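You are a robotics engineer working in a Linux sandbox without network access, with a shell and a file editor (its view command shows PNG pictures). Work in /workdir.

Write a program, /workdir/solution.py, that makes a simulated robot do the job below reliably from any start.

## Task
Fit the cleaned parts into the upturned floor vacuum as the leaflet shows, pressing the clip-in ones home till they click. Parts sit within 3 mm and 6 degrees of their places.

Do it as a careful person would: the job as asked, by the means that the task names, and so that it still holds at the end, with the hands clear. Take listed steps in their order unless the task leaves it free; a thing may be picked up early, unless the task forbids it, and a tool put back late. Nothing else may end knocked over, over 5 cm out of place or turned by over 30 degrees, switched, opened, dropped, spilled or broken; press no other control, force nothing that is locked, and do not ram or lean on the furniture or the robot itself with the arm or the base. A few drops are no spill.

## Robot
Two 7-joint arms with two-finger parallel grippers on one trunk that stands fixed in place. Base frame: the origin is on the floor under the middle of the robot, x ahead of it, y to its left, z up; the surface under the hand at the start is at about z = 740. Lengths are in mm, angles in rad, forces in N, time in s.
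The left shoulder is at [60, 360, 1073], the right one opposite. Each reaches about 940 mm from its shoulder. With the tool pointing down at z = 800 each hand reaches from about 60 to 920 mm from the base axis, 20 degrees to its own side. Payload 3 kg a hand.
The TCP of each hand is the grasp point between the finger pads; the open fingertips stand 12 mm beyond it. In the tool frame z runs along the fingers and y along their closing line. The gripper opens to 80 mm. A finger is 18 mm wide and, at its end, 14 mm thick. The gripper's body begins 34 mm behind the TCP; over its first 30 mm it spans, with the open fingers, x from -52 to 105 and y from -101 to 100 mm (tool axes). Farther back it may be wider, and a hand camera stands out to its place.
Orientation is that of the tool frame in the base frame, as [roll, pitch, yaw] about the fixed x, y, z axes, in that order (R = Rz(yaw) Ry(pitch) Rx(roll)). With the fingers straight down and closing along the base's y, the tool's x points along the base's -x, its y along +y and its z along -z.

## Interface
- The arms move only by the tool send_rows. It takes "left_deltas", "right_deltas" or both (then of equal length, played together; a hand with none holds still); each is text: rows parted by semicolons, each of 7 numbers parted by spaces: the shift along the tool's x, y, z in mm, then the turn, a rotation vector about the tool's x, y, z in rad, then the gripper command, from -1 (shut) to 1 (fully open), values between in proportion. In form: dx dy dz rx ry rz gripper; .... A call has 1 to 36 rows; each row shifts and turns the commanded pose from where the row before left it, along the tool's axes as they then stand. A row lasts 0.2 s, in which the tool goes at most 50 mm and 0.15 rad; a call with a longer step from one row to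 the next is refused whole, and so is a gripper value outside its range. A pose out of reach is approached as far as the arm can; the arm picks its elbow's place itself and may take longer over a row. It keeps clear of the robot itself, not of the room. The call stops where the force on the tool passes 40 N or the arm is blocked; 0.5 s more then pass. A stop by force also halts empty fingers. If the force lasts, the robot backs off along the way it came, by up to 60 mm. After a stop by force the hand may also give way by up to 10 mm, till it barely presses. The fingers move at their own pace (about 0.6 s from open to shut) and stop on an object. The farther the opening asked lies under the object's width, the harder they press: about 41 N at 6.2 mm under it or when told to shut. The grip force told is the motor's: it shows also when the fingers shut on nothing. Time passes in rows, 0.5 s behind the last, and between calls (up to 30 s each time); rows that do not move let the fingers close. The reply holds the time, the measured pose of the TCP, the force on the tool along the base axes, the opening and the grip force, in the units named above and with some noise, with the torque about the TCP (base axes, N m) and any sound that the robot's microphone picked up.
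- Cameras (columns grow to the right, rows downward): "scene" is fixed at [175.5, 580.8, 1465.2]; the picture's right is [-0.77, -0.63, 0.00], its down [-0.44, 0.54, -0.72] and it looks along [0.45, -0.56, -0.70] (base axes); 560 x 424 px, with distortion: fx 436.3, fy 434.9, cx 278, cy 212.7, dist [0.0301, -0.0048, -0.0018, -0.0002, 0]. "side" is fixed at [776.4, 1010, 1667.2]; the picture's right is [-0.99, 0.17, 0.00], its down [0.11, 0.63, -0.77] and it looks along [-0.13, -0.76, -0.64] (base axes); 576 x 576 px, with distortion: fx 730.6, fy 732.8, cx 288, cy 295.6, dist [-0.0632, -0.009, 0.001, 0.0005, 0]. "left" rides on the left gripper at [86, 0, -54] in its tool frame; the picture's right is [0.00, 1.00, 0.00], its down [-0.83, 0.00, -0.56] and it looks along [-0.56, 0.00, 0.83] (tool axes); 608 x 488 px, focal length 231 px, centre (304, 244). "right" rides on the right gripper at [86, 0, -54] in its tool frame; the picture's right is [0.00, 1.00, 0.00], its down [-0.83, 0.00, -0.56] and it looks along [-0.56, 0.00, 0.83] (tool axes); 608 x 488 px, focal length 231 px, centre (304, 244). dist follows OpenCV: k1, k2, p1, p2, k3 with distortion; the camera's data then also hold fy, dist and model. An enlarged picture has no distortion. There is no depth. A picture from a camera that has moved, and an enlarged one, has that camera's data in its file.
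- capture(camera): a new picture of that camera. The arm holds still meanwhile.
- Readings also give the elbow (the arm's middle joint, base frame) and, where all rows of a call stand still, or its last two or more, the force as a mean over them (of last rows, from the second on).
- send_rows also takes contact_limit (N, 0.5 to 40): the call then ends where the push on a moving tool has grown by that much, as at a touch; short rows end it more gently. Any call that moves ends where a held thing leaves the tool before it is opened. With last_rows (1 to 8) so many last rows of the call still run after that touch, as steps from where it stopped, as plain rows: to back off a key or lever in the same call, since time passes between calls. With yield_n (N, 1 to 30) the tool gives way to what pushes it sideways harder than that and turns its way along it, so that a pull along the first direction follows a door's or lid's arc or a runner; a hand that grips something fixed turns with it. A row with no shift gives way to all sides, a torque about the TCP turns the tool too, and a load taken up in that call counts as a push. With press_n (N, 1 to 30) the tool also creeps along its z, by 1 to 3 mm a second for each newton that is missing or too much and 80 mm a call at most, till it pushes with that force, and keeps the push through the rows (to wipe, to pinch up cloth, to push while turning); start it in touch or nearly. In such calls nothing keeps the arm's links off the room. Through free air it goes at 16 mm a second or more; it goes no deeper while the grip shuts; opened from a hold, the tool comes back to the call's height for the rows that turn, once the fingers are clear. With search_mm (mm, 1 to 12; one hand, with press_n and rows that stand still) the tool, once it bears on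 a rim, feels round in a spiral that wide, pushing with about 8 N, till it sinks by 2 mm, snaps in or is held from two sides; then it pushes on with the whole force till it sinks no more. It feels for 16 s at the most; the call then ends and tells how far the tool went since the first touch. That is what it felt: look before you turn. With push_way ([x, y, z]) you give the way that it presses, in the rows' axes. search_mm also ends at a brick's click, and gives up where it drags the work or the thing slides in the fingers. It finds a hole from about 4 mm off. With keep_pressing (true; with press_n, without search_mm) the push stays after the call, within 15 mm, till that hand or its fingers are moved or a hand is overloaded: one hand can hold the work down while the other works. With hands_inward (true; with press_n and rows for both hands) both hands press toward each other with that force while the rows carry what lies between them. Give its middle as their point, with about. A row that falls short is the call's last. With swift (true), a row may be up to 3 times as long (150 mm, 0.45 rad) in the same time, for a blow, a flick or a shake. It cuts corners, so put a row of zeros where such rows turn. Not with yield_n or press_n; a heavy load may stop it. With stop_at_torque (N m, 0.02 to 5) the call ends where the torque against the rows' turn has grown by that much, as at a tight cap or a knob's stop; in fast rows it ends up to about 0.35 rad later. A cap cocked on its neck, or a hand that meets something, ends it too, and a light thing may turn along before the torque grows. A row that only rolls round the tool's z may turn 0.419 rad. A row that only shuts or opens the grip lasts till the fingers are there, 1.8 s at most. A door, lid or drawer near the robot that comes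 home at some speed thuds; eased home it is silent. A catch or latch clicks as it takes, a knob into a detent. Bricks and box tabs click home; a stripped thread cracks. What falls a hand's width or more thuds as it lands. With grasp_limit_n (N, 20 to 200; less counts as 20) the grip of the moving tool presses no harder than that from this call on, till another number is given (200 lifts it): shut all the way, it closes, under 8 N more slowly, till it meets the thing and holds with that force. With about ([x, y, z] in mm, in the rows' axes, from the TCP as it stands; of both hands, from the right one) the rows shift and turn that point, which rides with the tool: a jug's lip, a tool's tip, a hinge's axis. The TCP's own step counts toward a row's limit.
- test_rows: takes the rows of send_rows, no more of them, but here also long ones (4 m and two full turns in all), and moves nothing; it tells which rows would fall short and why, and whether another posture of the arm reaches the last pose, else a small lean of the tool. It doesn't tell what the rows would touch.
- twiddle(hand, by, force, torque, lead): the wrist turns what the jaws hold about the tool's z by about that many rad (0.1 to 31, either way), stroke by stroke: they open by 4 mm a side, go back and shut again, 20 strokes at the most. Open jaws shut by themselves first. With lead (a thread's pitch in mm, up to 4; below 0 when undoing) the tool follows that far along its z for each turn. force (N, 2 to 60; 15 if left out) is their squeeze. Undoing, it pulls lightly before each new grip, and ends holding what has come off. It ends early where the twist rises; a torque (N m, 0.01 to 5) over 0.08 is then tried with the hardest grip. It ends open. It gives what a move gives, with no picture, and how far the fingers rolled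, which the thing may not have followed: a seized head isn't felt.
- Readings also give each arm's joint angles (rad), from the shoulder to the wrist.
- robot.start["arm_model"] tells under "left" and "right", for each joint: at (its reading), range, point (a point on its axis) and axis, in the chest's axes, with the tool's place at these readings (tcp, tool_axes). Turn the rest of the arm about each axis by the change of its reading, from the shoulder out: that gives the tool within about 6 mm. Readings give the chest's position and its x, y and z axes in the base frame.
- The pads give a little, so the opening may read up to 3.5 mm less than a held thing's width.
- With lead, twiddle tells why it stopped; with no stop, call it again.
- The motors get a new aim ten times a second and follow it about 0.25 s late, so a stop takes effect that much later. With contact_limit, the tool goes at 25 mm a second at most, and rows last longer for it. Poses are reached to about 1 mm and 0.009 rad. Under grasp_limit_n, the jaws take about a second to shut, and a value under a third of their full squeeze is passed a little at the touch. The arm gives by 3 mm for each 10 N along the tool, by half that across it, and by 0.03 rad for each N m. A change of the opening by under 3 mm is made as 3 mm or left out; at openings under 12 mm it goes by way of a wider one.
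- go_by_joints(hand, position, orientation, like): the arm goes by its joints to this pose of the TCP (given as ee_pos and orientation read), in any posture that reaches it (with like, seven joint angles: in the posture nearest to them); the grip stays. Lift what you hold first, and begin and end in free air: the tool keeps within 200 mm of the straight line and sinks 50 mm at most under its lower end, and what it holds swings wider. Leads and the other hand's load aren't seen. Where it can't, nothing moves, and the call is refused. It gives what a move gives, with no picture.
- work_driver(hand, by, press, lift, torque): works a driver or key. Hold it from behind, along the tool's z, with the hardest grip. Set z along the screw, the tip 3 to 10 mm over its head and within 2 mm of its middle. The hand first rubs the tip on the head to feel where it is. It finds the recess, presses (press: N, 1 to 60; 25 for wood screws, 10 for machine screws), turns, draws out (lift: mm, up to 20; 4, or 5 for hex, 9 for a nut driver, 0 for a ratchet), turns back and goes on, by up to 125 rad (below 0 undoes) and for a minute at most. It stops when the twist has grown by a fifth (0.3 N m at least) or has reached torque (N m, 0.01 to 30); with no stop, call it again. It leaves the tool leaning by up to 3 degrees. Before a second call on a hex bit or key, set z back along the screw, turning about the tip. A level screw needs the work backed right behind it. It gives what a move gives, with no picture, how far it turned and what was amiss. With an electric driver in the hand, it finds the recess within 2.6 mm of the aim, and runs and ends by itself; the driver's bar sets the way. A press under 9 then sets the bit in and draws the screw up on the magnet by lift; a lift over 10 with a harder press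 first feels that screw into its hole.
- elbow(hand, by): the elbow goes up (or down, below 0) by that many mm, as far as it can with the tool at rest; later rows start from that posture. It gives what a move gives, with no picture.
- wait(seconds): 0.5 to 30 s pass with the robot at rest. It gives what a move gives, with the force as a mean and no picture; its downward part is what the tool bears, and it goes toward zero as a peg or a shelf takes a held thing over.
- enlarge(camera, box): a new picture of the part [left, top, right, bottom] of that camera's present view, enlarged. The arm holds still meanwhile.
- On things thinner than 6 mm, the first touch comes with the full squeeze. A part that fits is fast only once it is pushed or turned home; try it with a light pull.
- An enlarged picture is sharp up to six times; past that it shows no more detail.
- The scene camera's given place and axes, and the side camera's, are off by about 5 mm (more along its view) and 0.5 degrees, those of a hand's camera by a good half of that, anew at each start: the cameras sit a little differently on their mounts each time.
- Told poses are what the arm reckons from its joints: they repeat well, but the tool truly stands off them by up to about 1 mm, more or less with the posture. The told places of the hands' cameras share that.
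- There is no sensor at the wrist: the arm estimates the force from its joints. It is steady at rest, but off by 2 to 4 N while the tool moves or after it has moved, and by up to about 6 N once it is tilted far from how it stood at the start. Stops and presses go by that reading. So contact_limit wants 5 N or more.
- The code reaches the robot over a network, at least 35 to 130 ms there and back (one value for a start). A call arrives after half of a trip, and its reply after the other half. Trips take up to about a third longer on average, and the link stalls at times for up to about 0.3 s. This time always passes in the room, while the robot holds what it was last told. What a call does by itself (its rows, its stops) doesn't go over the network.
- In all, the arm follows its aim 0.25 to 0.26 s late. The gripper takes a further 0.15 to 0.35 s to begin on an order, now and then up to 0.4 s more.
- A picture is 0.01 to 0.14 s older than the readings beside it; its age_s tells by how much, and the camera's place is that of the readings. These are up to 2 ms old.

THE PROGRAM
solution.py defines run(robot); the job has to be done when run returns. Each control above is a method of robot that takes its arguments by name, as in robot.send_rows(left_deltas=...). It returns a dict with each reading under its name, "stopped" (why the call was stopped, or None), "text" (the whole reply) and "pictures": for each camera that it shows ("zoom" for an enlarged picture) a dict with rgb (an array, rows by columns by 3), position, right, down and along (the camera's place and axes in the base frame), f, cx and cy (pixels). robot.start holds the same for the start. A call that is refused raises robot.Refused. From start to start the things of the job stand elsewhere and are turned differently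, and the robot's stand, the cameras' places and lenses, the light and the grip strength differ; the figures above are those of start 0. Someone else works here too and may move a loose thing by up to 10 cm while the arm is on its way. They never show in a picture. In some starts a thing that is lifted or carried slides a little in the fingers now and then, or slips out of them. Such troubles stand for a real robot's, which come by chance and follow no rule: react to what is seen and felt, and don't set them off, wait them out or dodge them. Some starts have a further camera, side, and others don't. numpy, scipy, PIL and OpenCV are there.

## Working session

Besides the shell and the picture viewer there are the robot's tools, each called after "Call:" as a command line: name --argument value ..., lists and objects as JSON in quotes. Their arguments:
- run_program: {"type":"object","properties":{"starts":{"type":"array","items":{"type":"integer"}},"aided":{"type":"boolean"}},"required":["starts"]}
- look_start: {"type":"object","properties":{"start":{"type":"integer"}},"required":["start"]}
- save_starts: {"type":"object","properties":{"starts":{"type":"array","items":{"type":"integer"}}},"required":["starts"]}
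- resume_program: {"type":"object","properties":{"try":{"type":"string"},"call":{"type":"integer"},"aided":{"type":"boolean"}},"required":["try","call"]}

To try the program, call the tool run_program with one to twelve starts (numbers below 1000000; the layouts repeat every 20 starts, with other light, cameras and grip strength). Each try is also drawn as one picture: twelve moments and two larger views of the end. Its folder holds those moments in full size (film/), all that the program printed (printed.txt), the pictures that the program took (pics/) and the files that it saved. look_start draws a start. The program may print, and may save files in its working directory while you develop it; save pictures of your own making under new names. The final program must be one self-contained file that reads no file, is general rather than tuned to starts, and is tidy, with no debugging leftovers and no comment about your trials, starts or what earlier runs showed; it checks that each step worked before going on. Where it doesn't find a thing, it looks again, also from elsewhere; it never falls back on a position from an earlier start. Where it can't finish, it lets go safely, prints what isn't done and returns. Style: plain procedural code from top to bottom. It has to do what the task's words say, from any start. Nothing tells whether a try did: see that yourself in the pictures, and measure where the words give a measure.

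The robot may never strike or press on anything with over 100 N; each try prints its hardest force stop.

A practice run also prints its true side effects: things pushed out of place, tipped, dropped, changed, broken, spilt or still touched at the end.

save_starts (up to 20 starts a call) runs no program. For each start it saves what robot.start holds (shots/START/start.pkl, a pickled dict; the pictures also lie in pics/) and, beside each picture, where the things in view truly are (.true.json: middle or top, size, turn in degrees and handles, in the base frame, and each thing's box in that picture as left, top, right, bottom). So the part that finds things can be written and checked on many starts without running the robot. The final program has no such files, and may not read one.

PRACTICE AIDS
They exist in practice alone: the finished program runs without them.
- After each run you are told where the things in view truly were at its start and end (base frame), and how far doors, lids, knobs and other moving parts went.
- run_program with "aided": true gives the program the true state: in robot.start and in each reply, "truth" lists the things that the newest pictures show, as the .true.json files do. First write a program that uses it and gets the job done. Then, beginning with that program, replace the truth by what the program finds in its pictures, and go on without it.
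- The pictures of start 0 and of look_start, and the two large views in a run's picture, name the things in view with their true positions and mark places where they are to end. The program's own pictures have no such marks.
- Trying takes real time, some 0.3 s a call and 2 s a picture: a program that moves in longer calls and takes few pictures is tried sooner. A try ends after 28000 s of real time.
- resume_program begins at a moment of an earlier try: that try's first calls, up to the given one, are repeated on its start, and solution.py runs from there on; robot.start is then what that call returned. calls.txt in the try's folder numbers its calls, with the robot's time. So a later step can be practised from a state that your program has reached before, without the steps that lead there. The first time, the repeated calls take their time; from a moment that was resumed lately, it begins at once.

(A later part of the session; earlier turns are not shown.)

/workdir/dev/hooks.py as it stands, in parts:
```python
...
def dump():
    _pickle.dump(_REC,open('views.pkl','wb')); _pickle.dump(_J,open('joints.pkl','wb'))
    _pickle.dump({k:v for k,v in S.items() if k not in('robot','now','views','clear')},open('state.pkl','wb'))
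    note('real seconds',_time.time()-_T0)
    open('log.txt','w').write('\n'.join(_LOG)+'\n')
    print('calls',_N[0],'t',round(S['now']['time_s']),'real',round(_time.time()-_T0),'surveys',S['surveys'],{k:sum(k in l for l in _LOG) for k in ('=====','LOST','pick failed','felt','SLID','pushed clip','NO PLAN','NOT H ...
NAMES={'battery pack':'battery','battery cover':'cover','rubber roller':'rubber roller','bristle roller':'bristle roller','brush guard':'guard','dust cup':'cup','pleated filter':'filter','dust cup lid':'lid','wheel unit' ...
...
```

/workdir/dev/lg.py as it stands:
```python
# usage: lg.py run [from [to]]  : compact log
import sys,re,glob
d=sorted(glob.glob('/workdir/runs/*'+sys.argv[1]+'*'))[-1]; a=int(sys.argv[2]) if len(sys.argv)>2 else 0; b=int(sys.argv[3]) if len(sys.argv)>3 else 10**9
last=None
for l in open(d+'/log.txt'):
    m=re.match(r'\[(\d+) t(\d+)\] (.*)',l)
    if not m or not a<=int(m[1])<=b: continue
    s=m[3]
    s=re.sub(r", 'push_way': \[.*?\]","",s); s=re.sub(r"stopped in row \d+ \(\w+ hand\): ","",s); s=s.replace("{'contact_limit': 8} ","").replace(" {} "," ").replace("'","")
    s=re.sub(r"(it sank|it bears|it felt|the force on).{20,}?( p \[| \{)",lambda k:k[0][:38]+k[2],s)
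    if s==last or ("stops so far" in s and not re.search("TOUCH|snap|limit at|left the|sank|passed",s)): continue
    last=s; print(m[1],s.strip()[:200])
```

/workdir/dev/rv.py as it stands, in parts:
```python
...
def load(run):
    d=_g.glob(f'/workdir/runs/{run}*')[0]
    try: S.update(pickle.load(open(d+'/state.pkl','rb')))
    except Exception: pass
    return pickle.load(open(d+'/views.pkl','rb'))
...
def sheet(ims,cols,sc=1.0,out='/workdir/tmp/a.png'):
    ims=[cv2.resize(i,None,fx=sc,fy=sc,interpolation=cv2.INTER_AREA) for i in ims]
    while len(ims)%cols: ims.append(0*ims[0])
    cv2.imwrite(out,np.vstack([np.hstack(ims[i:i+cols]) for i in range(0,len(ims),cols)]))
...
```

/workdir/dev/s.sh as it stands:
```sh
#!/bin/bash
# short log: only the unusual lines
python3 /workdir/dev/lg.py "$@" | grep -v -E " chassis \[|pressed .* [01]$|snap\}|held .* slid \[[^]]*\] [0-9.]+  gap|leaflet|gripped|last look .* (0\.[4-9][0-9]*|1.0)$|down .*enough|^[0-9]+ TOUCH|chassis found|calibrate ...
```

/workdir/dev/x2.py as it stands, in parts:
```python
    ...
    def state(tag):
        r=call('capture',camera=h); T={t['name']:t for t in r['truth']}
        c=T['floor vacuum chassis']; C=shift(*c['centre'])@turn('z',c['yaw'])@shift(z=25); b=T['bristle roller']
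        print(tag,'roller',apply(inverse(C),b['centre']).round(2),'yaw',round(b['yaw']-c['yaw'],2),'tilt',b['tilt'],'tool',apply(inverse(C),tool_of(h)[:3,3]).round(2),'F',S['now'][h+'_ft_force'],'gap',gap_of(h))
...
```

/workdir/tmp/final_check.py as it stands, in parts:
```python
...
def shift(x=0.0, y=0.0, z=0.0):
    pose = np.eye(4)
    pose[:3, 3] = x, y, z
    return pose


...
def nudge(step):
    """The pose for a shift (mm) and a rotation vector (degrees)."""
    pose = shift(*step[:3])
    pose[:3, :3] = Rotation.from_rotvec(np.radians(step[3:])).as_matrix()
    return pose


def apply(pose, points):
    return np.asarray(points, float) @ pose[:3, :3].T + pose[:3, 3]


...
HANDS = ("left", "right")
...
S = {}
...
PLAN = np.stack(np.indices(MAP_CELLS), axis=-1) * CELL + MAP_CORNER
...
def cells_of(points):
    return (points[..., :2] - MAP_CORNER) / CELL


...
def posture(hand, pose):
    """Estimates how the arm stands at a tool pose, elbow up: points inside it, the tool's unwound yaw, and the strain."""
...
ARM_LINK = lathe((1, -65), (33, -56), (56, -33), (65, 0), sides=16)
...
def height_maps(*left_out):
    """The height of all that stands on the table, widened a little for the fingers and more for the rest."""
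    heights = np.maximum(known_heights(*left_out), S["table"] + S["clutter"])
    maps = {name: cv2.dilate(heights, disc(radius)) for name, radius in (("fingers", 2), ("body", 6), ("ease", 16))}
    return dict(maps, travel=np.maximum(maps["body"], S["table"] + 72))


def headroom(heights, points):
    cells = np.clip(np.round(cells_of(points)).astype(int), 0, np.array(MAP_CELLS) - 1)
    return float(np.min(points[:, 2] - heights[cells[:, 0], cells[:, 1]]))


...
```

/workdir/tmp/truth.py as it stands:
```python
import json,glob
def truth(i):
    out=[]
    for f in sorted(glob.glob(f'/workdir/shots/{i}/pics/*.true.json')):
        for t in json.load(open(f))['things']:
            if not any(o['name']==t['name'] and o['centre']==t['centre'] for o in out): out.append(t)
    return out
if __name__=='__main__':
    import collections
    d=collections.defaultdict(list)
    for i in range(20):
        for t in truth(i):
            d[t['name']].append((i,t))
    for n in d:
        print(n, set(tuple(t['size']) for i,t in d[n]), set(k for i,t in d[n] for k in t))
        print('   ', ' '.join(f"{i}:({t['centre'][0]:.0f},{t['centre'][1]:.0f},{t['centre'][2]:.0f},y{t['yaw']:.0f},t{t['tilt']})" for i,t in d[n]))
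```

Call:
run_program --starts '[111,116,115,130,126,133]'

```text
start 111: the program ran to its end; ended at 1120 s after 739 calls; force stops 0; side effects: none; picture: runs/024_start111/film.png
truly, at the start (base frame, mm): floor vacuum chassis middle [477.0, 59.0, 773.0], turned 89.0 degrees; bristle roller middle [313.0, 331.0, 754.0], turned 75.0 degrees; rubber roller middle [287.0, 107.0, 754.0], turned 88.0 degrees; battery pack middle [286.0, -178.0, 750.0], turned 60.0 degrees; dust cup middle [370.0, -203.0, 762.0], turned -93.0 degrees; pleated filter middle [346.0, -327.0, 757.0], turned -121.0 degrees; brush guard middle [519.0, 343.0, 746.0], turned -84.0 degrees; wheel unit middle [407.0, 375.0, 755.0], turned 23.0 degrees; wheel unit middle [661.0, 355.0, 755.0], turned -153.0 degrees; battery cover middle [549.0, -285.0, 747.0], turned -110.0 degrees; ball caster middle [681.0, -342.0, 752.0], turned 2.0 degrees; corner brush middle [609.0, -164.0, 748.0], turned -62.0 degrees; corner brush middle [687.0, -274.0, 748.0], turned -3.0 degrees; dust cup lid middle [499.0, -153.0, 746.0], turned -91.0 degrees; caster stand middle [449.0, -305.0, 749.0], turned -90.0 degrees; red label bottle middle [529.0, -450.0, 800.0], turned -90.0 degrees
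truly, at the end (base frame, mm): floor vacuum chassis middle [478.0, 60.0, 773.0], turned 89.0 degrees; bristle roller middle [486.0, 59.0, 785.0], turned 89.0 degrees; rubber roller middle [454.0, 60.0, 785.0], turned 89.0 degrees; battery pack middle [542.0, 58.0, 784.0], turned 89.0 degrees; dust cup middle [393.0, 61.0, 784.0], turned 89.0 degrees; pleated filter middle [393.0, 96.0, 783.0], turned 89.0 degrees; brush guard middle [470.0, 60.0, 801.0], turned -91.0 degrees; wheel unit middle [471.0, 164.0, 794.0], turned -91.0 degrees; wheel unit middle [468.0, -44.0, 794.0], turned -91.0 degrees; battery cover middle [542.0, 59.0, 802.0], turned -91.0 degrees; ball caster middle [591.0, 58.0, 803.0], turned -45.0 degrees; corner brush middle [562.0, -28.0, 806.0], turned -32.0 degrees; corner brush middle [550.0, 136.0, 806.0], turned -151.0 degrees; dust cup lid middle [393.0, 61.0, 809.0], turned 89.0 degrees; green label bottle middle [444.0, -530.0, 800.0], turned -90.0 degrees
All parts are fitted.
calls 739 t 1120 real 885 surveys 1 {'=====': 19, 'felt': 2, 'again': 2, 'out of reach': 23, 'ELBOW': 21}

start 116: the program ran to its end; ended at 1010 s after 669 calls; force stops 0; side effects: none; picture: runs/024_start116/film.png
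truly, at the start (base frame, mm): floor vacuum chassis middle [535.0, 63.0, 773.0], turned -8.0 degrees; bristle roller middle [442.0, 309.0, 754.0], turned 89.0 degrees; rubber roller middle [532.0, 314.0, 754.0], turned -77.0 degrees; battery pack middle [682.0, -168.0, 750.0], turned -158.0 degrees; dust cup middle [469.0, -176.0, 762.0], turned -90.0 degrees; pleated filter middle [400.0, -294.0, 757.0], turned 90.0 degrees; brush guard middle [632.0, 336.0, 746.0], turned -91.0 degrees; wheel unit middle [713.0, 321.0, 770.0], turned -8.0 degrees; wheel unit middle [878.0, 299.0, 755.0], turned -43.0 degrees; battery cover middle [611.0, -314.0, 747.0], turned 89.0 degrees; ball caster middle [718.0, -263.0, 752.0], turned -165.0 degrees; corner brush middle [379.0, -213.0, 748.0], turned 112.0 degrees; corner brush middle [794.0, -346.0, 748.0], turned -25.0 degrees; dust cup lid middle [594.0, -169.0, 746.0], turned -83.0 degrees; red label bottle middle [629.0, -450.0, 800.0], turned -90.0 degrees; caster stand middle [549.0, -305.0, 749.0], turned -90.0 degrees
truly, at the end (base frame, mm): floor vacuum chassis middle [532.0, 60.0, 773.0], turned -10.0 degrees; bristle roller middle [531.0, 52.0, 785.0], turned 170.0 degrees; rubber roller middle [537.0, 84.0, 785.0], turned -10.0 degrees; battery pack middle [521.0, -3.0, 784.0], turned -10.0 degrees; dust cup middle [547.0, 143.0, 784.0], turned -10.0 degrees; pleated filter middle [582.0, 137.0, 783.0], turned 170.0 degrees; brush guard middle [533.0, 68.0, 801.0], turned -10.0 degrees; wheel unit middle [636.0, 50.0, 794.0], turned -10.0 degrees; wheel unit middle [431.0, 86.0, 794.0], turned -10.0 degrees; battery cover middle [521.0, -3.0, 802.0], turned 170.0 degrees; ball caster middle [513.0,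 -51.0, 803.0], turned -110.0 degrees; corner brush middle [435.0, 5.0, 806.0], turned 109.0 degrees; corner brush middle [608.0, -32.0, 806.0], turned -10.0 degrees; dust cup lid middle [547.0, 143.0, 809.0], turned -9.0 degrees
All parts are fitted.
calls 669 t 1010 real 811 surveys 1 {'=====': 17, 'felt': 2, 'SLID': 1, 'out of reach': 20, 'ELBOW': 20}

start 115: the program ran to its end; ended at 982 s after 694 calls; force stops 0; side effects: none; picture: runs/024_start115/film.png
truly, at the start (base frame, mm): floor vacuum chassis middle [477.0, -51.0, 773.0], turned -91.0 degrees; bristle roller middle [294.0, 26.0, 754.0], turned -83.0 degrees; rubber roller middle [441.0, 244.0, 754.0], turned -95.0 degrees; battery pack middle [521.0, -282.0, 750.0], turned -86.0 degrees; dust cup middle [347.0, -434.0, 762.0], turned -105.0 degrees; pleated filter middle [344.0, -259.0, 757.0], turned -68.0 degrees; brush guard middle [550.0, 246.0, 746.0], turned -77.0 degrees; wheel unit middle [656.0, 125.0, 755.0], turned 0.0 degrees; wheel unit middle [348.0, 172.0, 755.0], turned 53.0 degrees; battery cover middle [517.0, -403.0, 747.0], turned -98.0 degrees; ball caster middle [299.0, -183.0, 752.0], turned 56.0 degrees; corner brush middle [620.0, -251.0, 748.0], turned -65.0 degrees; corner brush middle [766.0, -367.0, 748.0], turned -17.0 degrees; dust cup lid middle [428.0, -276.0, 746.0], turned -95.0 degrees; caster stand middle [449.0, -405.0, 749.0], turned -90.0 degrees; trigger head middle [427.0, -545.0, 772.0], turned 0.0 degrees
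truly, at the end (base frame, mm): floor vacuum chassis middle [477.0, -51.0, 773.0], turned -91.0 degrees; bristle roller middle [469.0, -51.0, 785.0], turned -90.0 degrees; rubber roller middle [501.0, -51.0, 785.0], turned -91.0 degrees; battery pack middle [413.0, -49.0, 784.0], turned -91.0 degrees; dust cup middle [563.0, -51.0, 784.0], turned -91.0 degrees; pleated filter middle [562.0, -87.0, 783.0], turned 89.0 degrees; brush guard middle [485.0, -51.0, 801.0], turned -91.0 degrees; wheel unit middle [484.0, -155.0, 794.0], turned -91.0 degrees; wheel unit middle [486.0, 53.0, 794.0], turned -91.0 degrees; battery cover middle [413.0, -50.0, 802.0], turned -91.0 degrees; ball caster middle [364.0, -49.0, 803.0], turned -167.0 degrees; corner brush middle [407.0, 36.0, 806.0], turned 29.0 degrees; corner brush middle [405.0, -128.0, 806.0], turned 30.0 degrees; dust cup lid middle [563.0, -51.0, 809.0], turned -90.0 degrees; green label bottle middle [444.0, -630.0, 800.0], turned -90.0 degrees; trigger head middle [427.0, -545.0, 772.0], turned 0.0 degrees
All parts are fitted.
calls 694 t 982 real 810 surveys 1 {'=====': 18, 'felt': 3, 'SLID': 3, 'again': 3, 'out of reach': 20, 'ELBOW': 20}

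start 130: the program ran to its end; ended at 1110 s after 805 calls; force stops 0; side effects: none; picture: runs/024_start130/film.png
truly, at the start (base frame, mm): floor vacuum chassis middle [489.0, -10.0, 773.0], turned -90.0 degrees; bristle roller middle [338.0, 341.0, 754.0], turned -37.0 degrees; rubber roller middle [444.0, 238.0, 754.0], turned -95.0 degrees; battery pack middle [661.0, -89.0, 750.0], turned 84.0 degrees; dust cup middle [364.0, -235.0, 762.0], turned -71.0 degrees; pleated filter middle [307.0, -118.0, 757.0], turned 130.0 degrees; brush guard middle [538.0, 261.0, 746.0], turned -83.0 degrees; wheel unit middle [681.0, 357.0, 755.0], turned 110.0 degrees; wheel unit middle [649.0, 228.0, 755.0], turned -173.0 degrees; battery cover middle [567.0, -301.0, 747.0], turned -93.0 degrees; ball caster middle [342.0, -389.0, 752.0], turned 33.0 degrees; corner brush middle [571.0, -200.0, 748.0], turned 5.0 degrees; corner brush middle [658.0, -316.0, 748.0], turned -106.0 degrees; dust cup lid middle [455.0, -234.0, 746.0], turned -87.0 degrees; caster stand middle [449.0, -355.0, 749.0], turned -90.0 degrees; red label bottle middle [529.0, -500.0, 800.0], turned -90.0 degrees
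truly, at the end (base frame, mm): floor vacuum chassis middle [486.0, -9.0, 773.0], turned -90.0 degrees; bristle roller middle [478.0, -8.0, 785.0], turned -90.0 degrees; rubber roller middle [510.0, -9.0, 785.0], turned -90.0 degrees; battery pack middle [422.0, -9.0, 784.0], turned -89.0 degrees; dust cup middle [572.0, -9.0, 784.0], turned -90.0 degrees; pleated filter middle [572.0, -44.0, 783.0], turned -89.0 degrees; brush guard middle [494.0, -9.0, 801.0], turned -90.0 degrees; wheel unit middle [494.0, -113.0, 794.0], turned -90.0 degrees; wheel unit middle [494.0, 95.0, 794.0], turned 90.0 degrees; battery cover middle [422.0, -9.0, 802.0], turned -90.0 degrees; ball caster middle [373.0, -9.0, 803.0], turned 153.0 degrees; corner brush middle [415.0, -87.0, 806.0], turned 30.0 degrees; corner brush middle [408.0, 65.0, 806.0], turned -90.0 degrees; dust cup lid middle [572.0, -9.0, 809.0], turned -90.0 degrees; green label bottle middle [444.0, -580.0, 800.0], turned -90.0 degrees; trigger head middle [427.0, -495.0, 772.0], turned 0.0 degrees
All parts are fitted.
calls 805 t 1110 real 956 surveys 1 {'=====': 18, 'LOST': 1, 'felt': 7, 'SLID': 5, 'again': 6, 'out of reach': 40, 'ELBOW': 31}

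start 126: the program ran to its end; ended at 1114 s after 774 calls; force stops 0; side effects: none; picture: runs/024_start126/film.png
truly, at the start (base frame, mm): floor vacuum chassis middle [592.0, 93.0, 773.0], turned -91.0 degrees; bristle roller middle [408.0, 358.0, 754.0], turned 80.0 degrees; rubber roller middle [481.0, 346.0, 754.0], turned -88.0 degrees; battery pack middle [570.0, -135.0, 750.0], turned -78.0 degrees; dust cup middle [390.0, -141.0, 762.0], turned -166.0 degrees; pleated filter middle [379.0, -34.0, 757.0], turned -12.0 degrees; brush guard middle [603.0, 402.0, 746.0], turned -96.0 degrees; wheel unit middle [732.0, 430.0, 755.0], turned 159.0 degrees; wheel unit middle [668.0, 246.0, 755.0], turned -172.0 degrees; battery cover middle [602.0, -257.0, 747.0], turned 4.0 degrees; ball caster middle [368.0, -272.0, 752.0], turned 170.0 degrees; corner brush middle [660.0, -145.0, 748.0], turned -68.0 degrees; corner brush middle [820.0, -254.0, 748.0], turned -92.0 degrees; dust cup lid middle [501.0, -129.0, 746.0], turned -84.0 degrees; caster stand middle [499.0, -255.0, 749.0], turned -90.0 degrees; red label bottle middle [579.0, -400.0, 800.0], turned -90.0 degrees
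truly, at the end (base frame, mm): floor vacuum chassis middle [592.0, 93.0, 773.0], turned -91.0 degrees; bristle roller middle [583.0, 94.0, 785.0], turned 89.0 degrees; rubber roller middle [616.0, 94.0, 785.0], turned -91.0 degrees; battery pack middle [528.0, 94.0, 784.0], turned -91.0 degrees; dust cup middle [678.0, 92.0, 784.0], turned -91.0 degrees; brush guard middle [600.0, 93.0, 801.0], turned -91.0 degrees; wheel unit middle [598.0, -11.0, 794.0], turned -91.0 degrees; wheel unit middle [602.0, 197.0, 794.0], turned 89.0 degrees; battery cover middle [528.0, 94.0, 802.0], turned 89.0 degrees; ball caster middle [479.0, 95.0, 803.0], turned 121.0 degrees; corner brush middle [515.0, 168.0, 806.0], turned -91.0 degrees; corner brush middle [512.0, 4.0, 806.0], turned -92.0 degrees; dust cup lid middle [678.0, 92.0, 809.0], turned -91.0 degrees
All parts are fitted.
calls 774 t 1114 real 888 surveys 1 {'=====': 20, 'LOST': 1, 'pick failed': 2, 'felt': 1, 'SLID': 1, 'again': 3, 'out of reach': 23, 'ELBOW': 21}

start 133: the program ran to its end; ended at 984 s after 676 calls; force stops 0; side effects: none; picture: runs/024_start133/film.png
truly, at the start (base frame, mm): floor vacuum chassis middle [539.0, 90.0, 773.0], turned -90.0 degrees; bristle roller middle [367.0, 241.0, 754.0], turned -89.0 degrees; rubber roller middle [463.0, 401.0, 754.0], turned -92.0 degrees; battery pack middle [787.0, -246.0, 750.0], turned 14.0 degrees; dust cup middle [416.0, -124.0, 762.0], turned -75.0 degrees; pleated filter middle [392.0, -260.0, 757.0], turned -34.0 degrees; brush guard middle [580.0, 420.0, 746.0], turned -93.0 degrees; wheel unit middle [384.0, 379.0, 755.0], turned -71.0 degrees; wheel unit middle [600.0, 263.0, 755.0], turned -61.0 degrees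; battery cover middle [597.0, -146.0, 747.0], turned -95.0 degrees; ball caster middle [335.0, -165.0, 752.0], turned 20.0 degrees; corner brush middle [681.0, -155.0, 748.0], turned -167.0 degrees; corner brush middle [632.0, -277.0, 748.0], turned 36.0 degrees; dust cup lid middle [507.0, -149.0, 746.0], turned -86.0 degrees; caster stand middle [499.0, -255.0, 749.0], turned -90.0 degrees; trigger head middle [477.0, -395.0, 772.0], turned 0.0 degrees
truly, at the end (base frame, mm): floor vacuum chassis middle [540.0, 90.0, 773.0], turned -90.0 degrees; bristle roller middle [533.0, 91.0, 785.0], turned -90.0 degrees; rubber roller middle [565.0, 89.0, 785.0], turned 90.0 degrees; battery pack middle [477.0, 90.0, 784.0], turned -90.0 degrees; dust cup middle [625.0, 90.0, 784.0], turned -91.0 degrees; pleated filter middle [625.0, 54.0, 783.0], turned 90.0 degrees; brush guard middle [548.0, 90.0, 801.0], turned -90.0 degrees; wheel unit middle [549.0, 194.0, 794.0], turned 90.0 degrees; wheel unit middle [548.0, -14.0, 794.0], turned -90.0 degrees; battery cover middle [476.0, 91.0, 802.0], turned -91.0 degrees; ball caster middle [427.0, 91.0, 803.0], turned -167.0 degrees; corner brush middle [456.0, 177.0, 806.0], turned 150.0 degrees; corner brush middle [469.0, 13.0, 806.0], turned 30.0 degrees; dust cup lid middle [625.0, 90.0, 809.0], turned -91.0 degrees
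All parts are fitted.
calls 676 t 984 real 792 surveys 1 {'=====': 16, 'felt': 1, 'SLID': 1, 'out of reach': 17, 'ELBOW': 17}
```

```bash
cd /workdir && grep -a -E "ELBOW|out of reach" runs/024_start133/log.txt | cut -c1-260 | head -24; grep -a -c "out of reach" runs/024_*/log.txt;  grep -a "\] out of reach" runs/024_*/log.txt | cut -c1-150
```

```text
[3 t6]     {'hand': 'right', 'by': 200}  {'right hand out of reach, approached as far as the arm can': 'row 1'} p [250.1,-700.3,1133.0] F [-0.3,0.4,-1.4] gap 80.0
[3 t6] ELBOW -111.89 [-75,-348,1369.9] [-15.9,-303,1385.3] [-0.319, 1.292] [-0.11, 1.243] [0.4,0.1,-0.2]
[24 t28]     {'hand': 'left', 'by': 200}  {'left hand out of reach, approached as far as the arm can': 'row 1'} p [249.9,699.7,1133.0] F [0.3,0.6,-0.4] gap 80.0
[24 t28] ELBOW 75.74 [-47,324,1380.1] [-12.1,299.8,1385.9] [-0.216, 1.265] [-0.094, 1.244] [0.3,-0.1,-0.3]
[30 t36]     {'hand': 'right', 'by': 200}  {'right hand out of reach, approached as far as the arm can': 'row 1'} p [376.6,-180.9,1056.2] F [-1.9,1.6,0.1] gap 80.0
[30 t36] ELBOW 70.69 [16.8,-302,1392.0] [26,-327,1396.1] [0.328, 1.475] [0.265, 1.45] [0,-0.7,0.0]
[49 t61]     {'hand': 'right', 'by': 200}  {'right hand out of reach, approached as far as the arm can': 'row 1'} p [523.9,95.2,907.8] F [-0.6,1.1,0.1] gap 80.0
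[49 t61] ELBOW -74.46 [274,-258.1,1297.0] [259.9,-242.9,1303.0] [-0.305, 0.913] [-0.199, 0.894] [0,-0.1,-0.5]
[56 t71]     {'hand': 'right', 'by': 200}  {'right hand out of reach, approached as far as the arm can': 'row 1'} p [544.6,71.3,908.3] F [-1.2,0.4,1.9] gap 80.0
[56 t71] ELBOW -83.96 [283.1,-268.9,1294.1] [244.9,-227.9,1308.0] [-0.518, 0.976] [-0.229, 0.906] [0,0.2,-0.1]
[60 t79]     {'hand': 'right', 'by': 200}  {'right hand out of reach, approached as far as the arm can': 'row 1'} p [248.4,-700.7,1131.6] F [0.9,0.5,-0.6] gap 80.0
[60 t79] ELBOW -95.82 [-63.2,-336.1,1375.0] [-47.1,-324.1,1379.0] [-0.278, 1.272] [-0.223, 1.26] [0.1,-0.4,0.7]
[146 t229]     {'hand': 'right', 'by': 200}  {'right hand out of reach, approached as far as the arm can': 'row 1'} p [250.8,-702.4,1129.8] F [1.2,0.1,0.4] gap 0.0
[146 t229] ELBOW -102.43 [-66.9,-342.9,1372.9] [-50.9,-330.1,1378.7] [-0.293, 1.271] [-0.234, 1.253] [0.5,0,-0.2]
[163 t255]     {'hand': 'left', 'by': 200}  {'left hand out of reach, approached as far as the arm can': 'row 1'} p [564.3,134.4,846.0] F [0.5,0.6,-1.9] gap 24.1
[163 t255] ELBOW 70.03 [274,330.1,1318.1] [265,312,1322.9] [-0.66, 0.873] [-0.574, 0.836] [-0.2,0.2,0.2]
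[246 t367]     {'hand': 'right', 'by': 200}  {'right hand out of reach, approached as far as the arm can': 'row 1'} p [253.5,-700.9,1135.3] F [0,0.8,-0.4] gap 0.0
[246 t367] ELBOW -184.61 [-127,-405,1337.0] [-32.8,-316.8,1383.1] [-0.534, 1.395] [-0.173, 1.251] [0.9,-0.1,0.2]
[275 t405]     {'hand': 'left', 'by': 200}  {'left hand out of reach, approached as far as the arm can': 'row 1'} p [548,90,863.4] F [0.8,1.6,-0.5] gap 58.3
[275 t405] ELBOW 76.22 [258,337.9,1331.9] [249.9,322.1,1336.3] [-0.422, 0.646] [-0.326, 0.627] [0.1,-0.2,0.0]
[321 t467]     {'hand': 'left', 'by': 200}  {'left hand out of reach, approached as far as the arm can': 'row 1'} p [365.5,-301,839.5] F [-0.6,-0.2,-1.8] gap 48.8
[321 t467] ELBOW 78.09 [251.9,131,1205.9] [213.8,113,1220.9] [-0.534, 0.963] [-0.239, 0.901] [-0.1,0,0.1]
[416 t618]     {'hand': 'left', 'by': 200}  {'left hand out of reach, approached as far as the arm can': 'row 1'} p [372.3,315.5,859.3] F [-2.1,-0.2,0.5] gap 76.0
[416 t618] ELBOW 106.13 [123.1,472.1,1373.1] [135.8,399.9,1387.9] [0.265, 0.801] [0.553, 0.887] [0.2,-0.2,-0.3]
runs/024_start111/log.txt:23
runs/024_start115/log.txt:20
runs/024_start116/log.txt:20
runs/024_start126/log.txt:23
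runs/024_start130/log.txt:40
runs/024_start133/log.txt:17
runs/024_start111/log.txt:[537 t826] out of reach left [-8,0,24,0,-37,0.0] False
runs/024_start111/log.txt:[541 t826] out of reach left [-8,0,24,0,-53,0.0] False
runs/024_start126/log.txt:[613 t895] out of reach left [-5.5,0,26,0,-45,0.0] False
runs/024_start126/log.txt:[618 t895] out of reach left [-7.9,0,25,0,-60,0.0] True
runs/024_start130/log.txt:[393 t552] out of reach right [-8,0,24,-85.9,0,158.2] True
runs/024_start130/log.txt:[571 t825] out of reach right [-7.9,0,25,0,-60,0.0] True
runs/024_start130/log.txt:[582 t829] out of reach left [-7.9,0,25,0,-60,0.0] True
runs/024_start130/log.txt:[625 t876] out of reach right [-7.9,0,25,0,-60,0.0] True
runs/024_start130/log.txt:[630 t876] out of reach right [-7.9,0,25,0,-60,0.0] True
runs/024_start130/log.txt:[640 t883] out of reach left [-7.9,0,25,0,-60,0.0] True
runs/024_start130/log.txt:[686 t931] out of reach right [-5.5,0,26,0,-57,0.0] True
```

```bash
cd /workdir && sed -i "s/'MISSING','out of reach'/'MISSING','] out of reach'/" dev/hooks.py && sed -i "s/'ELBOW',//" dev/hooks.py && sed -i 's/chassis found|calibrated|closer/chassis found|calibrated|closer|ELBOW|by: 200/' dev/s.sh && cat > dev/jc.py <<'E'
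# real arm clearance from joints.pkl: jc.py RUNPREFIX
exec(open('/workdir/dev/rv.py').read())
MM=pickle.load(open('/workdir/shots/15/start.pkl','rb'))['arm_model']
def fk(M,q):
    T=shift(z=1073); pts=[];axs=[]
    for a,p,ax,qq in zip(M['at'],M['point'],M['axis'],q):
        pts.append(apply(T,p)); axs.append(T[:3,:3]@ax)
        T=T@shift(*p)@nudge(np.r_[0,0,0,np.array(ax)*np.degrees(qq-a)])@shift(*-np.array(p))
    return np.array(pts),np.array(axs),apply(T,M['tcp'])
for d in sorted(_g.glob('/workdir/runs/'+sys.argv[1]+'*')):
    S.update(pickle.load(open(d+'/state.pkl','rb'))); J=pickle.load(open(d+'/joints.pkl','rb')); H=height_maps()['fingers']
    rows=[]
    for n,c,r in J:
        for h in HANDS:
            q=r[h+'_joint angles']; p,a,t=fk(MM[h],q)
            pts=np.vstack([ARM_LINK+c for c in (p[4]+70*a[5],p[4]-70*a[5],p[4]+90*a[4],p[4]+180*a[4],p[3])])
            rows.append((headroom(H,pts),q[5],n,h))
    a=min(rows); b=min(rows,key=lambda r:r[1])
    print(d[-12:],'least room %.0f q6 %.2f call %d %s'%a,'| least q6: room %.0f q6 %.2f call %d %s'%b)
E
OMP_NUM_THREADS=1 python3 dev/jc.py 024; for s in 130 111 115; do echo "#### $s"; W=150 bash dev/s.sh 024_start$s | grep -v -E "test_rows|outward|laid|^[0-9]+ survey|=====.*True [0-9]\.|press_n: 9" | awk '!/out of reach/ || ++n<3' | sed -E 's/ \[[-0-9.,]+\] \[([-0-9.,]+)\] (True|False)/ \1 \2/'; done
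```

```text
024_start111 least room -630 q6 1.48 call 639 right | least q6: room 188 q6 0.22 call 367 left
024_start115 least room -193 q6 1.39 call 74 right | least q6: room 198 q6 0.20 call 517 left
024_start116 least room -56 q6 0.52 call 463 left | least q6: room 34 q6 -0.12 call 570 right
024_start126 least room -558 q6 0.96 call 749 right | least q6: room 70 q6 -0.01 call 683 right
024_start130 least room -199 q6 1.37 call 38 right | least q6: room 67 q6 0.10 call 398 right
024_start133 least room -15 q6 0.53 call 662 right | least q6: room 156 q6 0.23 call 156 left
#### 130
87 held battery still [0,0,0] 0.0 slid [1.4,0,2.5,1.1] 1.0 SLID gap 71.4
292 felt cup [-2.9,2,-1.1]
362 felt lid [0.7,1,3.7]
393 out of reach right [-8,0,24,-85.9,0,158.2] True
395 ===== wheel right 422,270,740.9 False 14.37
437 held wheel still [0,0.1,0] 0.24 slid [1.9,-0.1,6.7,-0.6] 0.51 SLID gap 17.6
442 felt wheel [-1.2,-0.7,6.3]
446 held wheel still [0,-0.1,0.0] 0.42 slid [2,-0.2,2.4,1.3] 0.68 SLID gap 17.6
453 felt wheel [-6.7,-0.9,29.4]
457 held wheel still [0,-0.1,0.0] 0.14 slid [-7.6,0.3,3.1,-5.3] 0.64 SLID gap 17.6
465 felt wheel [3.6,0.2,0.4]
482 ===== wheel left 596,173.7,755.9 False 23.87
502 ===== wheel left 634,320,740.9 False 12.71
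571 out of reach right [-7.9,0,25,0,-60,0.0] True
587 ===== caster left 372.6,-8.6,786.2 True 12.92
644 ===== caster right 302.9,215.3,752.9 False 17.53
658 the held thing left the tool p [345,-370.6,844.6] F [0.7,-0.1,-0.5] gap 0.0
660 LOST caster [339.4,-373.7,838.6]
681 again caster 4 [(0.77, False), (0.12, True), (0.04, False)] at [334, -391, 753] tilt 90
711 held caster still [0,0,0.0] 0.26 slid [1.4,0,1.7,0.3] 0.78 SLID gap 22.6
716 felt caster [-0.9,-1.6,0.9]
753 felt brush [2,0.8,1.4]
805 real seconds 956.32
#### 111
153 ===== rubber roller right 451.4,59.8,771.2 True 10.92
359 felt lid [-0.4,0.9,3.9]
381 ===== wheel left 285.8,-191.2,755.5 False 24.96
402 ===== wheel left 312,-176,740.5 False 12.65
409 last look wheel [-0.1,-0.2,0.0] 0.06 0.2
433 again wheel 4 [(0.8, False), (0.6, True), (0.6, True)] at [312, -176, 756] tilt 90
435 ===== wheel right 462,-182,740.5 False 12.73
505 ===== wheel right 338.2,-160.8,755.5 False 26.84
537 out of reach left [-8,0,24,0,-37,0.0] False
541 out of reach left [-8,0,24,0,-53,0.0] False
543 ===== wheel left 446.8,-153.8,755.5 False 24.18
548 last look wheel [-1,-1.4,0.0] 1.87 0.36
567 ===== wheel right 562,-272,740.5 False 13.99
654 felt caster [-0.9,-1.1,1.1]
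739 real seconds 885.05
#### 115
361 held lid still [0,-0.2,0.1] 0.44 slid [1,-0.1,2.5,-1.1] 0.89 SLID gap 48.6
368 felt lid [1.6,0.5,4.0]
391 ===== wheel right 496,242,740.4 False 12.58
415 held wheel still [0,0,-0.1] 0.8 slid [-0.1,0,-0.2,-0.1] 0.99 SLID gap 76.0
453 ===== wheel right 610,105.7,755.4 False 22.98
457 last look wheel [1.5,0.5,0.0] 1.36 0.22
475 again wheel 4 [(0.72, False), (0.22, True), (0.13, False)] at [655, 125, 755] tilt 90
477 ===== wheel left 623.7,268,755.4 False 22.8
497 ===== wheel left 686,266,740.4 False 12.6
506 last look wheel [0.1,-0.4,0.0] 0.02 0.35
559 ===== caster left 302.9,-296.7,752.4 False 12.02
602 held caster still [0,0,0] 0.04 slid [0.1,0,2,11.9] 0.93 SLID gap 22.6
607 felt caster [4.4,2.5,6.7]
680 felt brush [-2.3,2.1,0.8]
694 real seconds 810.13
```

```bash
cd /workdir && python3 dev/lg.py 024_start130 560 700 | grep -v -E "test_rows|ELBOW|by: 200" | cut -c1-170; OMP_NUM_THREADS=1 python3 - <<'E'
import sys; sys.argv=['x','none']
exec(open('/workdir/dev/jc.py').read())
for run,n,h in (('024_start111',639,'right'),('024_start126',749,'right'),('024_start116',463,'left'),('024_start133',662,'right'),('024_start116',570,'right'),('024_start126',683,'right')):
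    d='/workdir/runs/'+run; S.update(pickle.load(open(d+'/state.pkl','rb'))); J=pickle.load(open(d+'/joints.pkl','rb'))
    r=[j for j in J if j[0]==n][0]; q=r[2][h+'_joint angles']; p,a,t=fk(MM[h],q)
    T=shift(*r[2][h+'_ee_pos']); T[:3,:3]=Rotation.from_euler('xyz',r[2][h+'_orientation']).as_matrix()
    j=posture(h,T)[0]
    print(run,n,r[1],'tcp',t.round(),'axis',T[:3,2].round(2),'wrist',p[4].round(),'model',j[1:3].mean(axis=0).round(),'ax6',a[5].round(2),'back',PLAN[S['mat']>0][:,0].max(), 'q',q[4:6])
E
```

```text
562 {press_n: 30}  {heard: snap} p [494.2,-113.6,836.2] F [-5.6,5.5,27.8] gap 0.0
562 pressed wheel [0.2,-0.5,0.5] [-5.6, 5.5, 27.8] 1
571 out of reach right [-7.9,0,25,0,-60,0.0] True
582 out of reach left [-7.9,0,25,0,-60,0.0] True
587 ===== caster left [-7.9,0,25,0,-60,0.0] [372.6,-8.6,786.2] True 12.92
596 last look caster [-0.1,0.6,0.0] 1.1 0.82
603 gripped caster 22.6 [0.5,0.3,0.1,0.1,0.3,0.4] pushed [0.2,-0.1] 0.7
611 held caster still [0,-0.1,0.0] 0.65 slid [-0.1,-0.1,0.1,0.0] 0.65  gap 22.6
612 laid caster [-0.4,-0.4,0.0]
625 out of reach right [-7.9,0,25,0,-60,0.0] True
630 out of reach right [-7.9,0,25,0,-60,0.0] True
640 out of reach left [-7.9,0,25,0,-60,0.0] True
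644 ===== caster right [-6.9,0,23.3,0,-75,0.0] [302.9,215.3,752.9] False 17.53
648 last look caster [-1.2,1.2,0.0] 0.51 0.72
655 gripped caster 22.6 [0.1,-0.7,-0.2,0.3,0,-0.2] pushed [0,-0.1] 1.0
658 the held thing left the tool p [345,-370.6,844.6] F [0.7,-0.1,-0.5] gap 0.0
660 LOST caster [339.4,-373.7,838.6]
681 again caster 4 [(0.77, False), (0.12, True), (0.04, False)] at [334, -391, 753] tilt 90
686 out of reach right [-5.5,0,26,0,-57,0.0] True
688 ===== caster right [-5.5,0,26,0,-57,0.0] [372.6,-8.6,786.2] True 6.11
695 last look caster [0.1,0.3,0.0] 0.38 0.81
024_start111 639 send_rows tcp [ 689. -342.  757.] axis [-0.54 -0.   -0.84] wrist [ 728. -347.  979.] model [ 728. -343.  979.] ax6 [-0.06  1.    0.04] back 892.0 q [-0.086, 1.475]
024_start126 749 send_rows tcp [ 819. -251.  778.] axis [ 0. -0. -1.] wrist [ 731. -255.  985.] model [ 732. -264.  986.] ax6 [-0.05  1.   -0.  ] back 944.0 q [0.223, 0.96]
024_start116 463 send_rows tcp [556. 355. 766.] axis [-0.14 -0.22 -0.97] wrist [498. 392. 980.] model [505. 369. 984.] ax6 [-0.15  0.97 -0.21] back 994.0 q [0.037, 0.522]
024_start133 662 send_rows tcp [470.  11. 815.] axis [ 0. -0. -1.] wrist [ 421.  -62. 1022.] model [ 405.  -47. 1023.] ax6 [-0.84  0.55 -0.01] back 948.0 q [-0.368, 0.525]
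024_start116 570 send_rows tcp [512. -56. 878.] axis [ 0.14  0.83 -0.54] wrist [ 398. -210.  995.] model [ 445. -180. 1053.] ax6 [0.15 0.53 0.84] back 994.0 q [0.19, -0.115]
024_start126 683 send_rows tcp [442.   4. 853.] axis [ 0.4   0.18 -0.9 ] wrist [ 392. -115. 1037.] model [ 440.  -47. 1072.] ax6 [-0.84 -0.32 -0.44] back 944.0 q [-1.262, -0.012]
```

```bash
cd /workdir && OMP_NUM_THREADS=1 python3 - <<'E'
import sys; sys.argv=['x','none']
exec(open('/workdir/dev/jc.py').read())
ims=[]
for run,n,h in (('024_start111',639,'right'),('024_start126',749,'right'),('024_start116',463,'left'),('024_start130',38,'right')):
    d='/workdir/runs/'+run; S.update(pickle.load(open(d+'/state.pkl','rb'))); J=pickle.load(open(d+'/joints.pkl','rb'))
    r=[j for j in J if j[0]==n][0]; q=r[2][h+'_joint angles']; p,a,t=fk(MM[h],q)
    H=height_maps()['fingers']
    cs=(p[4]+70*a[5],p[4]-70*a[5],p[4]+90*a[4],p[4]+180*a[4],p[3])
    print(run,[(c.round().tolist(),round(headroom(H,ARM_LINK+c))) for c in cs], H.max())
    H=H-S['table']
    im=cv2.applyColorMap(np.clip(H,0,255).astype(np.uint8),cv2.COLORMAP_JET); im[H<1]=np.where(S['mat'][H<1,None]>0,60,20); im[H>290]=(200,200,200)
    for c in cs:
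        c=cells_of(c); cv2.circle(im,(int(c[1]),int(c[0])),32,(255,255,255),1)
    ims.append(np.ascontiguousarray(im[::-1,::-1]))
sheet(ims,2,0.8)
E
```

```text
024_start111 [([724.0, -277.0, 981.0], 175), ([732.0, -417.0, 976.0], 171), ([798.0, -341.0, 923.0], 117), ([869.0, -335.0, 867.0], -630), ([377.0, -367.0, 1153.0], 347)] 1440.536577246988
024_start126 [([728.0, -185.0, 985.0], 180), ([735.0, -325.0, 985.0], 180), ([805.0, -252.0, 934.0], 128), ([879.0, -248.0, 882.0], -558), ([372.0, -291.0, 1140.0], 335)] 1440.2548544730475
024_start116 [([488.0, 459.0, 965.0], -56), ([508.0, 324.0, 994.0], 189), ([464.0, 404.0, 1063.0], 257), ([431.0, 417.0, 1145.0], 340), ([280.0, 431.0, 1304.0], 499)] 1440.3350907985719
024_start130 [([661.0, -312.0, 1292.0], 486), ([664.0, -452.0, 1292.0], 486), ([749.0, -380.0, 1267.0], 461), ([835.0, -379.0, 1242.0], -199), ([271.0, -381.0, 1321.0], 515)] 1440.948375210347
```

View /workdir/tmp/a.png

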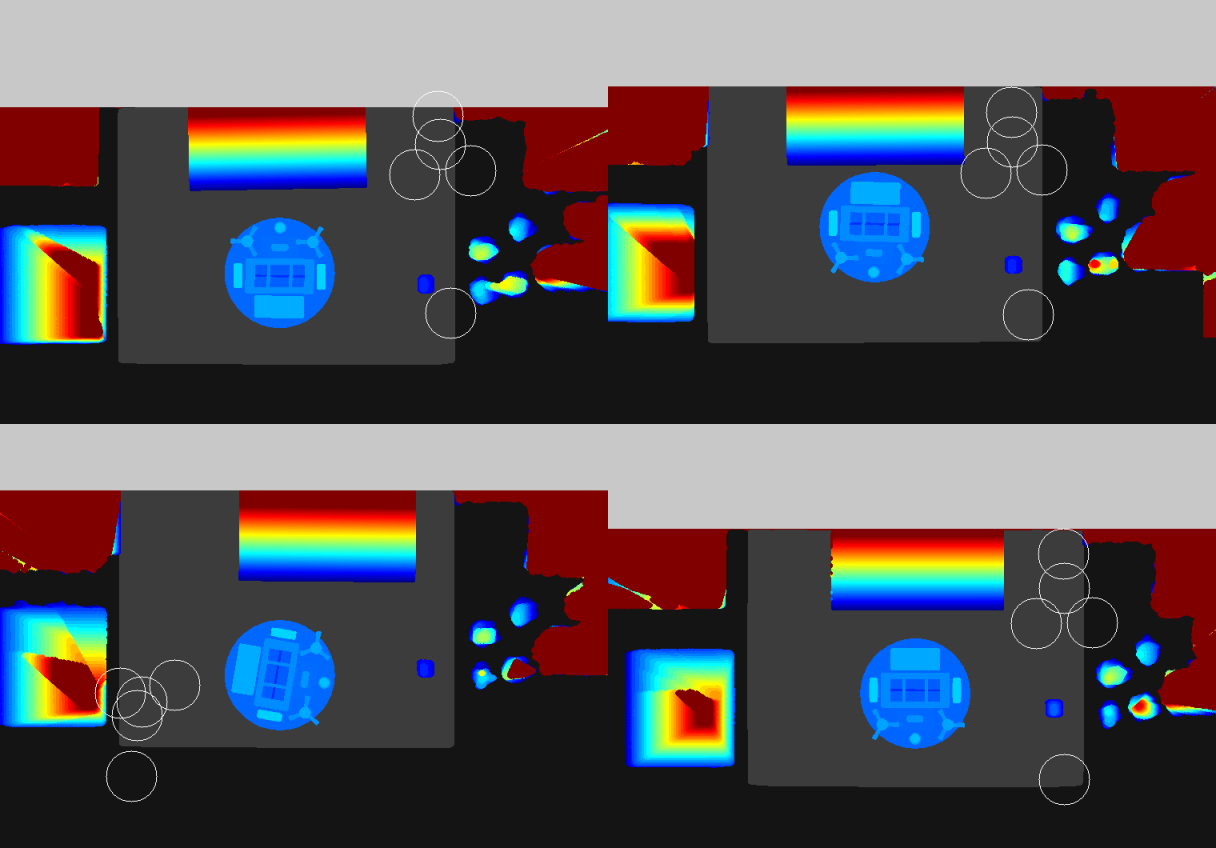

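```bash
cd /workdir && sed -i 's/p\[4\]+90\*a\[4\],p\[4\]+180\*a\[4\]/p[4]+90*SIDE[h]*a[4],p[4]+180*SIDE[h]*a[4]/' dev/jc.py && for f in runs/01[6-9]*/log.txt runs/02[24]*/log.txt; do grep -a -A6 "left the tool" $f | grep -a -E "left the tool|again" | sed -E "s/.*left the tool.* p (\[[^ ]*\]).*/  slip at \1/; s/.*again ([a-z ]+) [0-9] .*\] at/   -> \1 at/" | tr '\n' ' ' | sed "s|^|$(echo $f | cut -d/ -f2) |"; echo; done | grep -v '^$' | cut -c1-420; sed -n 1,400p runs/024_start130/log.txt | grep -a -c SLID
```

```text
016_start42   slip at [399.9,303.8,787.2]   slip at [631.5,-167,866.3]   slip at [617.6,-104.1,815.2] 
017_start73   slip at [737.5,-191.8,837.5]   slip at [721.2,-180.9,839.5] 
017_start78   slip at [549.9,365.9,816.5] 
022_start112   slip at [700.4,376.2,859.1]    -> wheel at [700, 377, 756] tilt 90   slip at [595.6,-148.4,856.3]    -> brush at [602, -182, 749] tilt 0 
022_start115   slip at [494.4,230,859.1]    -> wheel at [499, 243, 756] tilt 90 
022_start158   slip at [504,436.4,781.3]    -> rubber roller at [495, 392, 755] tilt 0    -> rubber roller at [544, 351, 755] tilt 0   slip at [559.1,246,849.6]    -> rubber roller at [537, 352, 755] tilt 0 
024_start126   slip at [731.4,431,787.8]    -> wheel at [729, 430, 755] tilt 90   slip at [396.1,-160.2,855.4]    -> caster at [387, -182, 752] tilt 90 
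024_start130   slip at [345,-370.6,844.6] 
5
```

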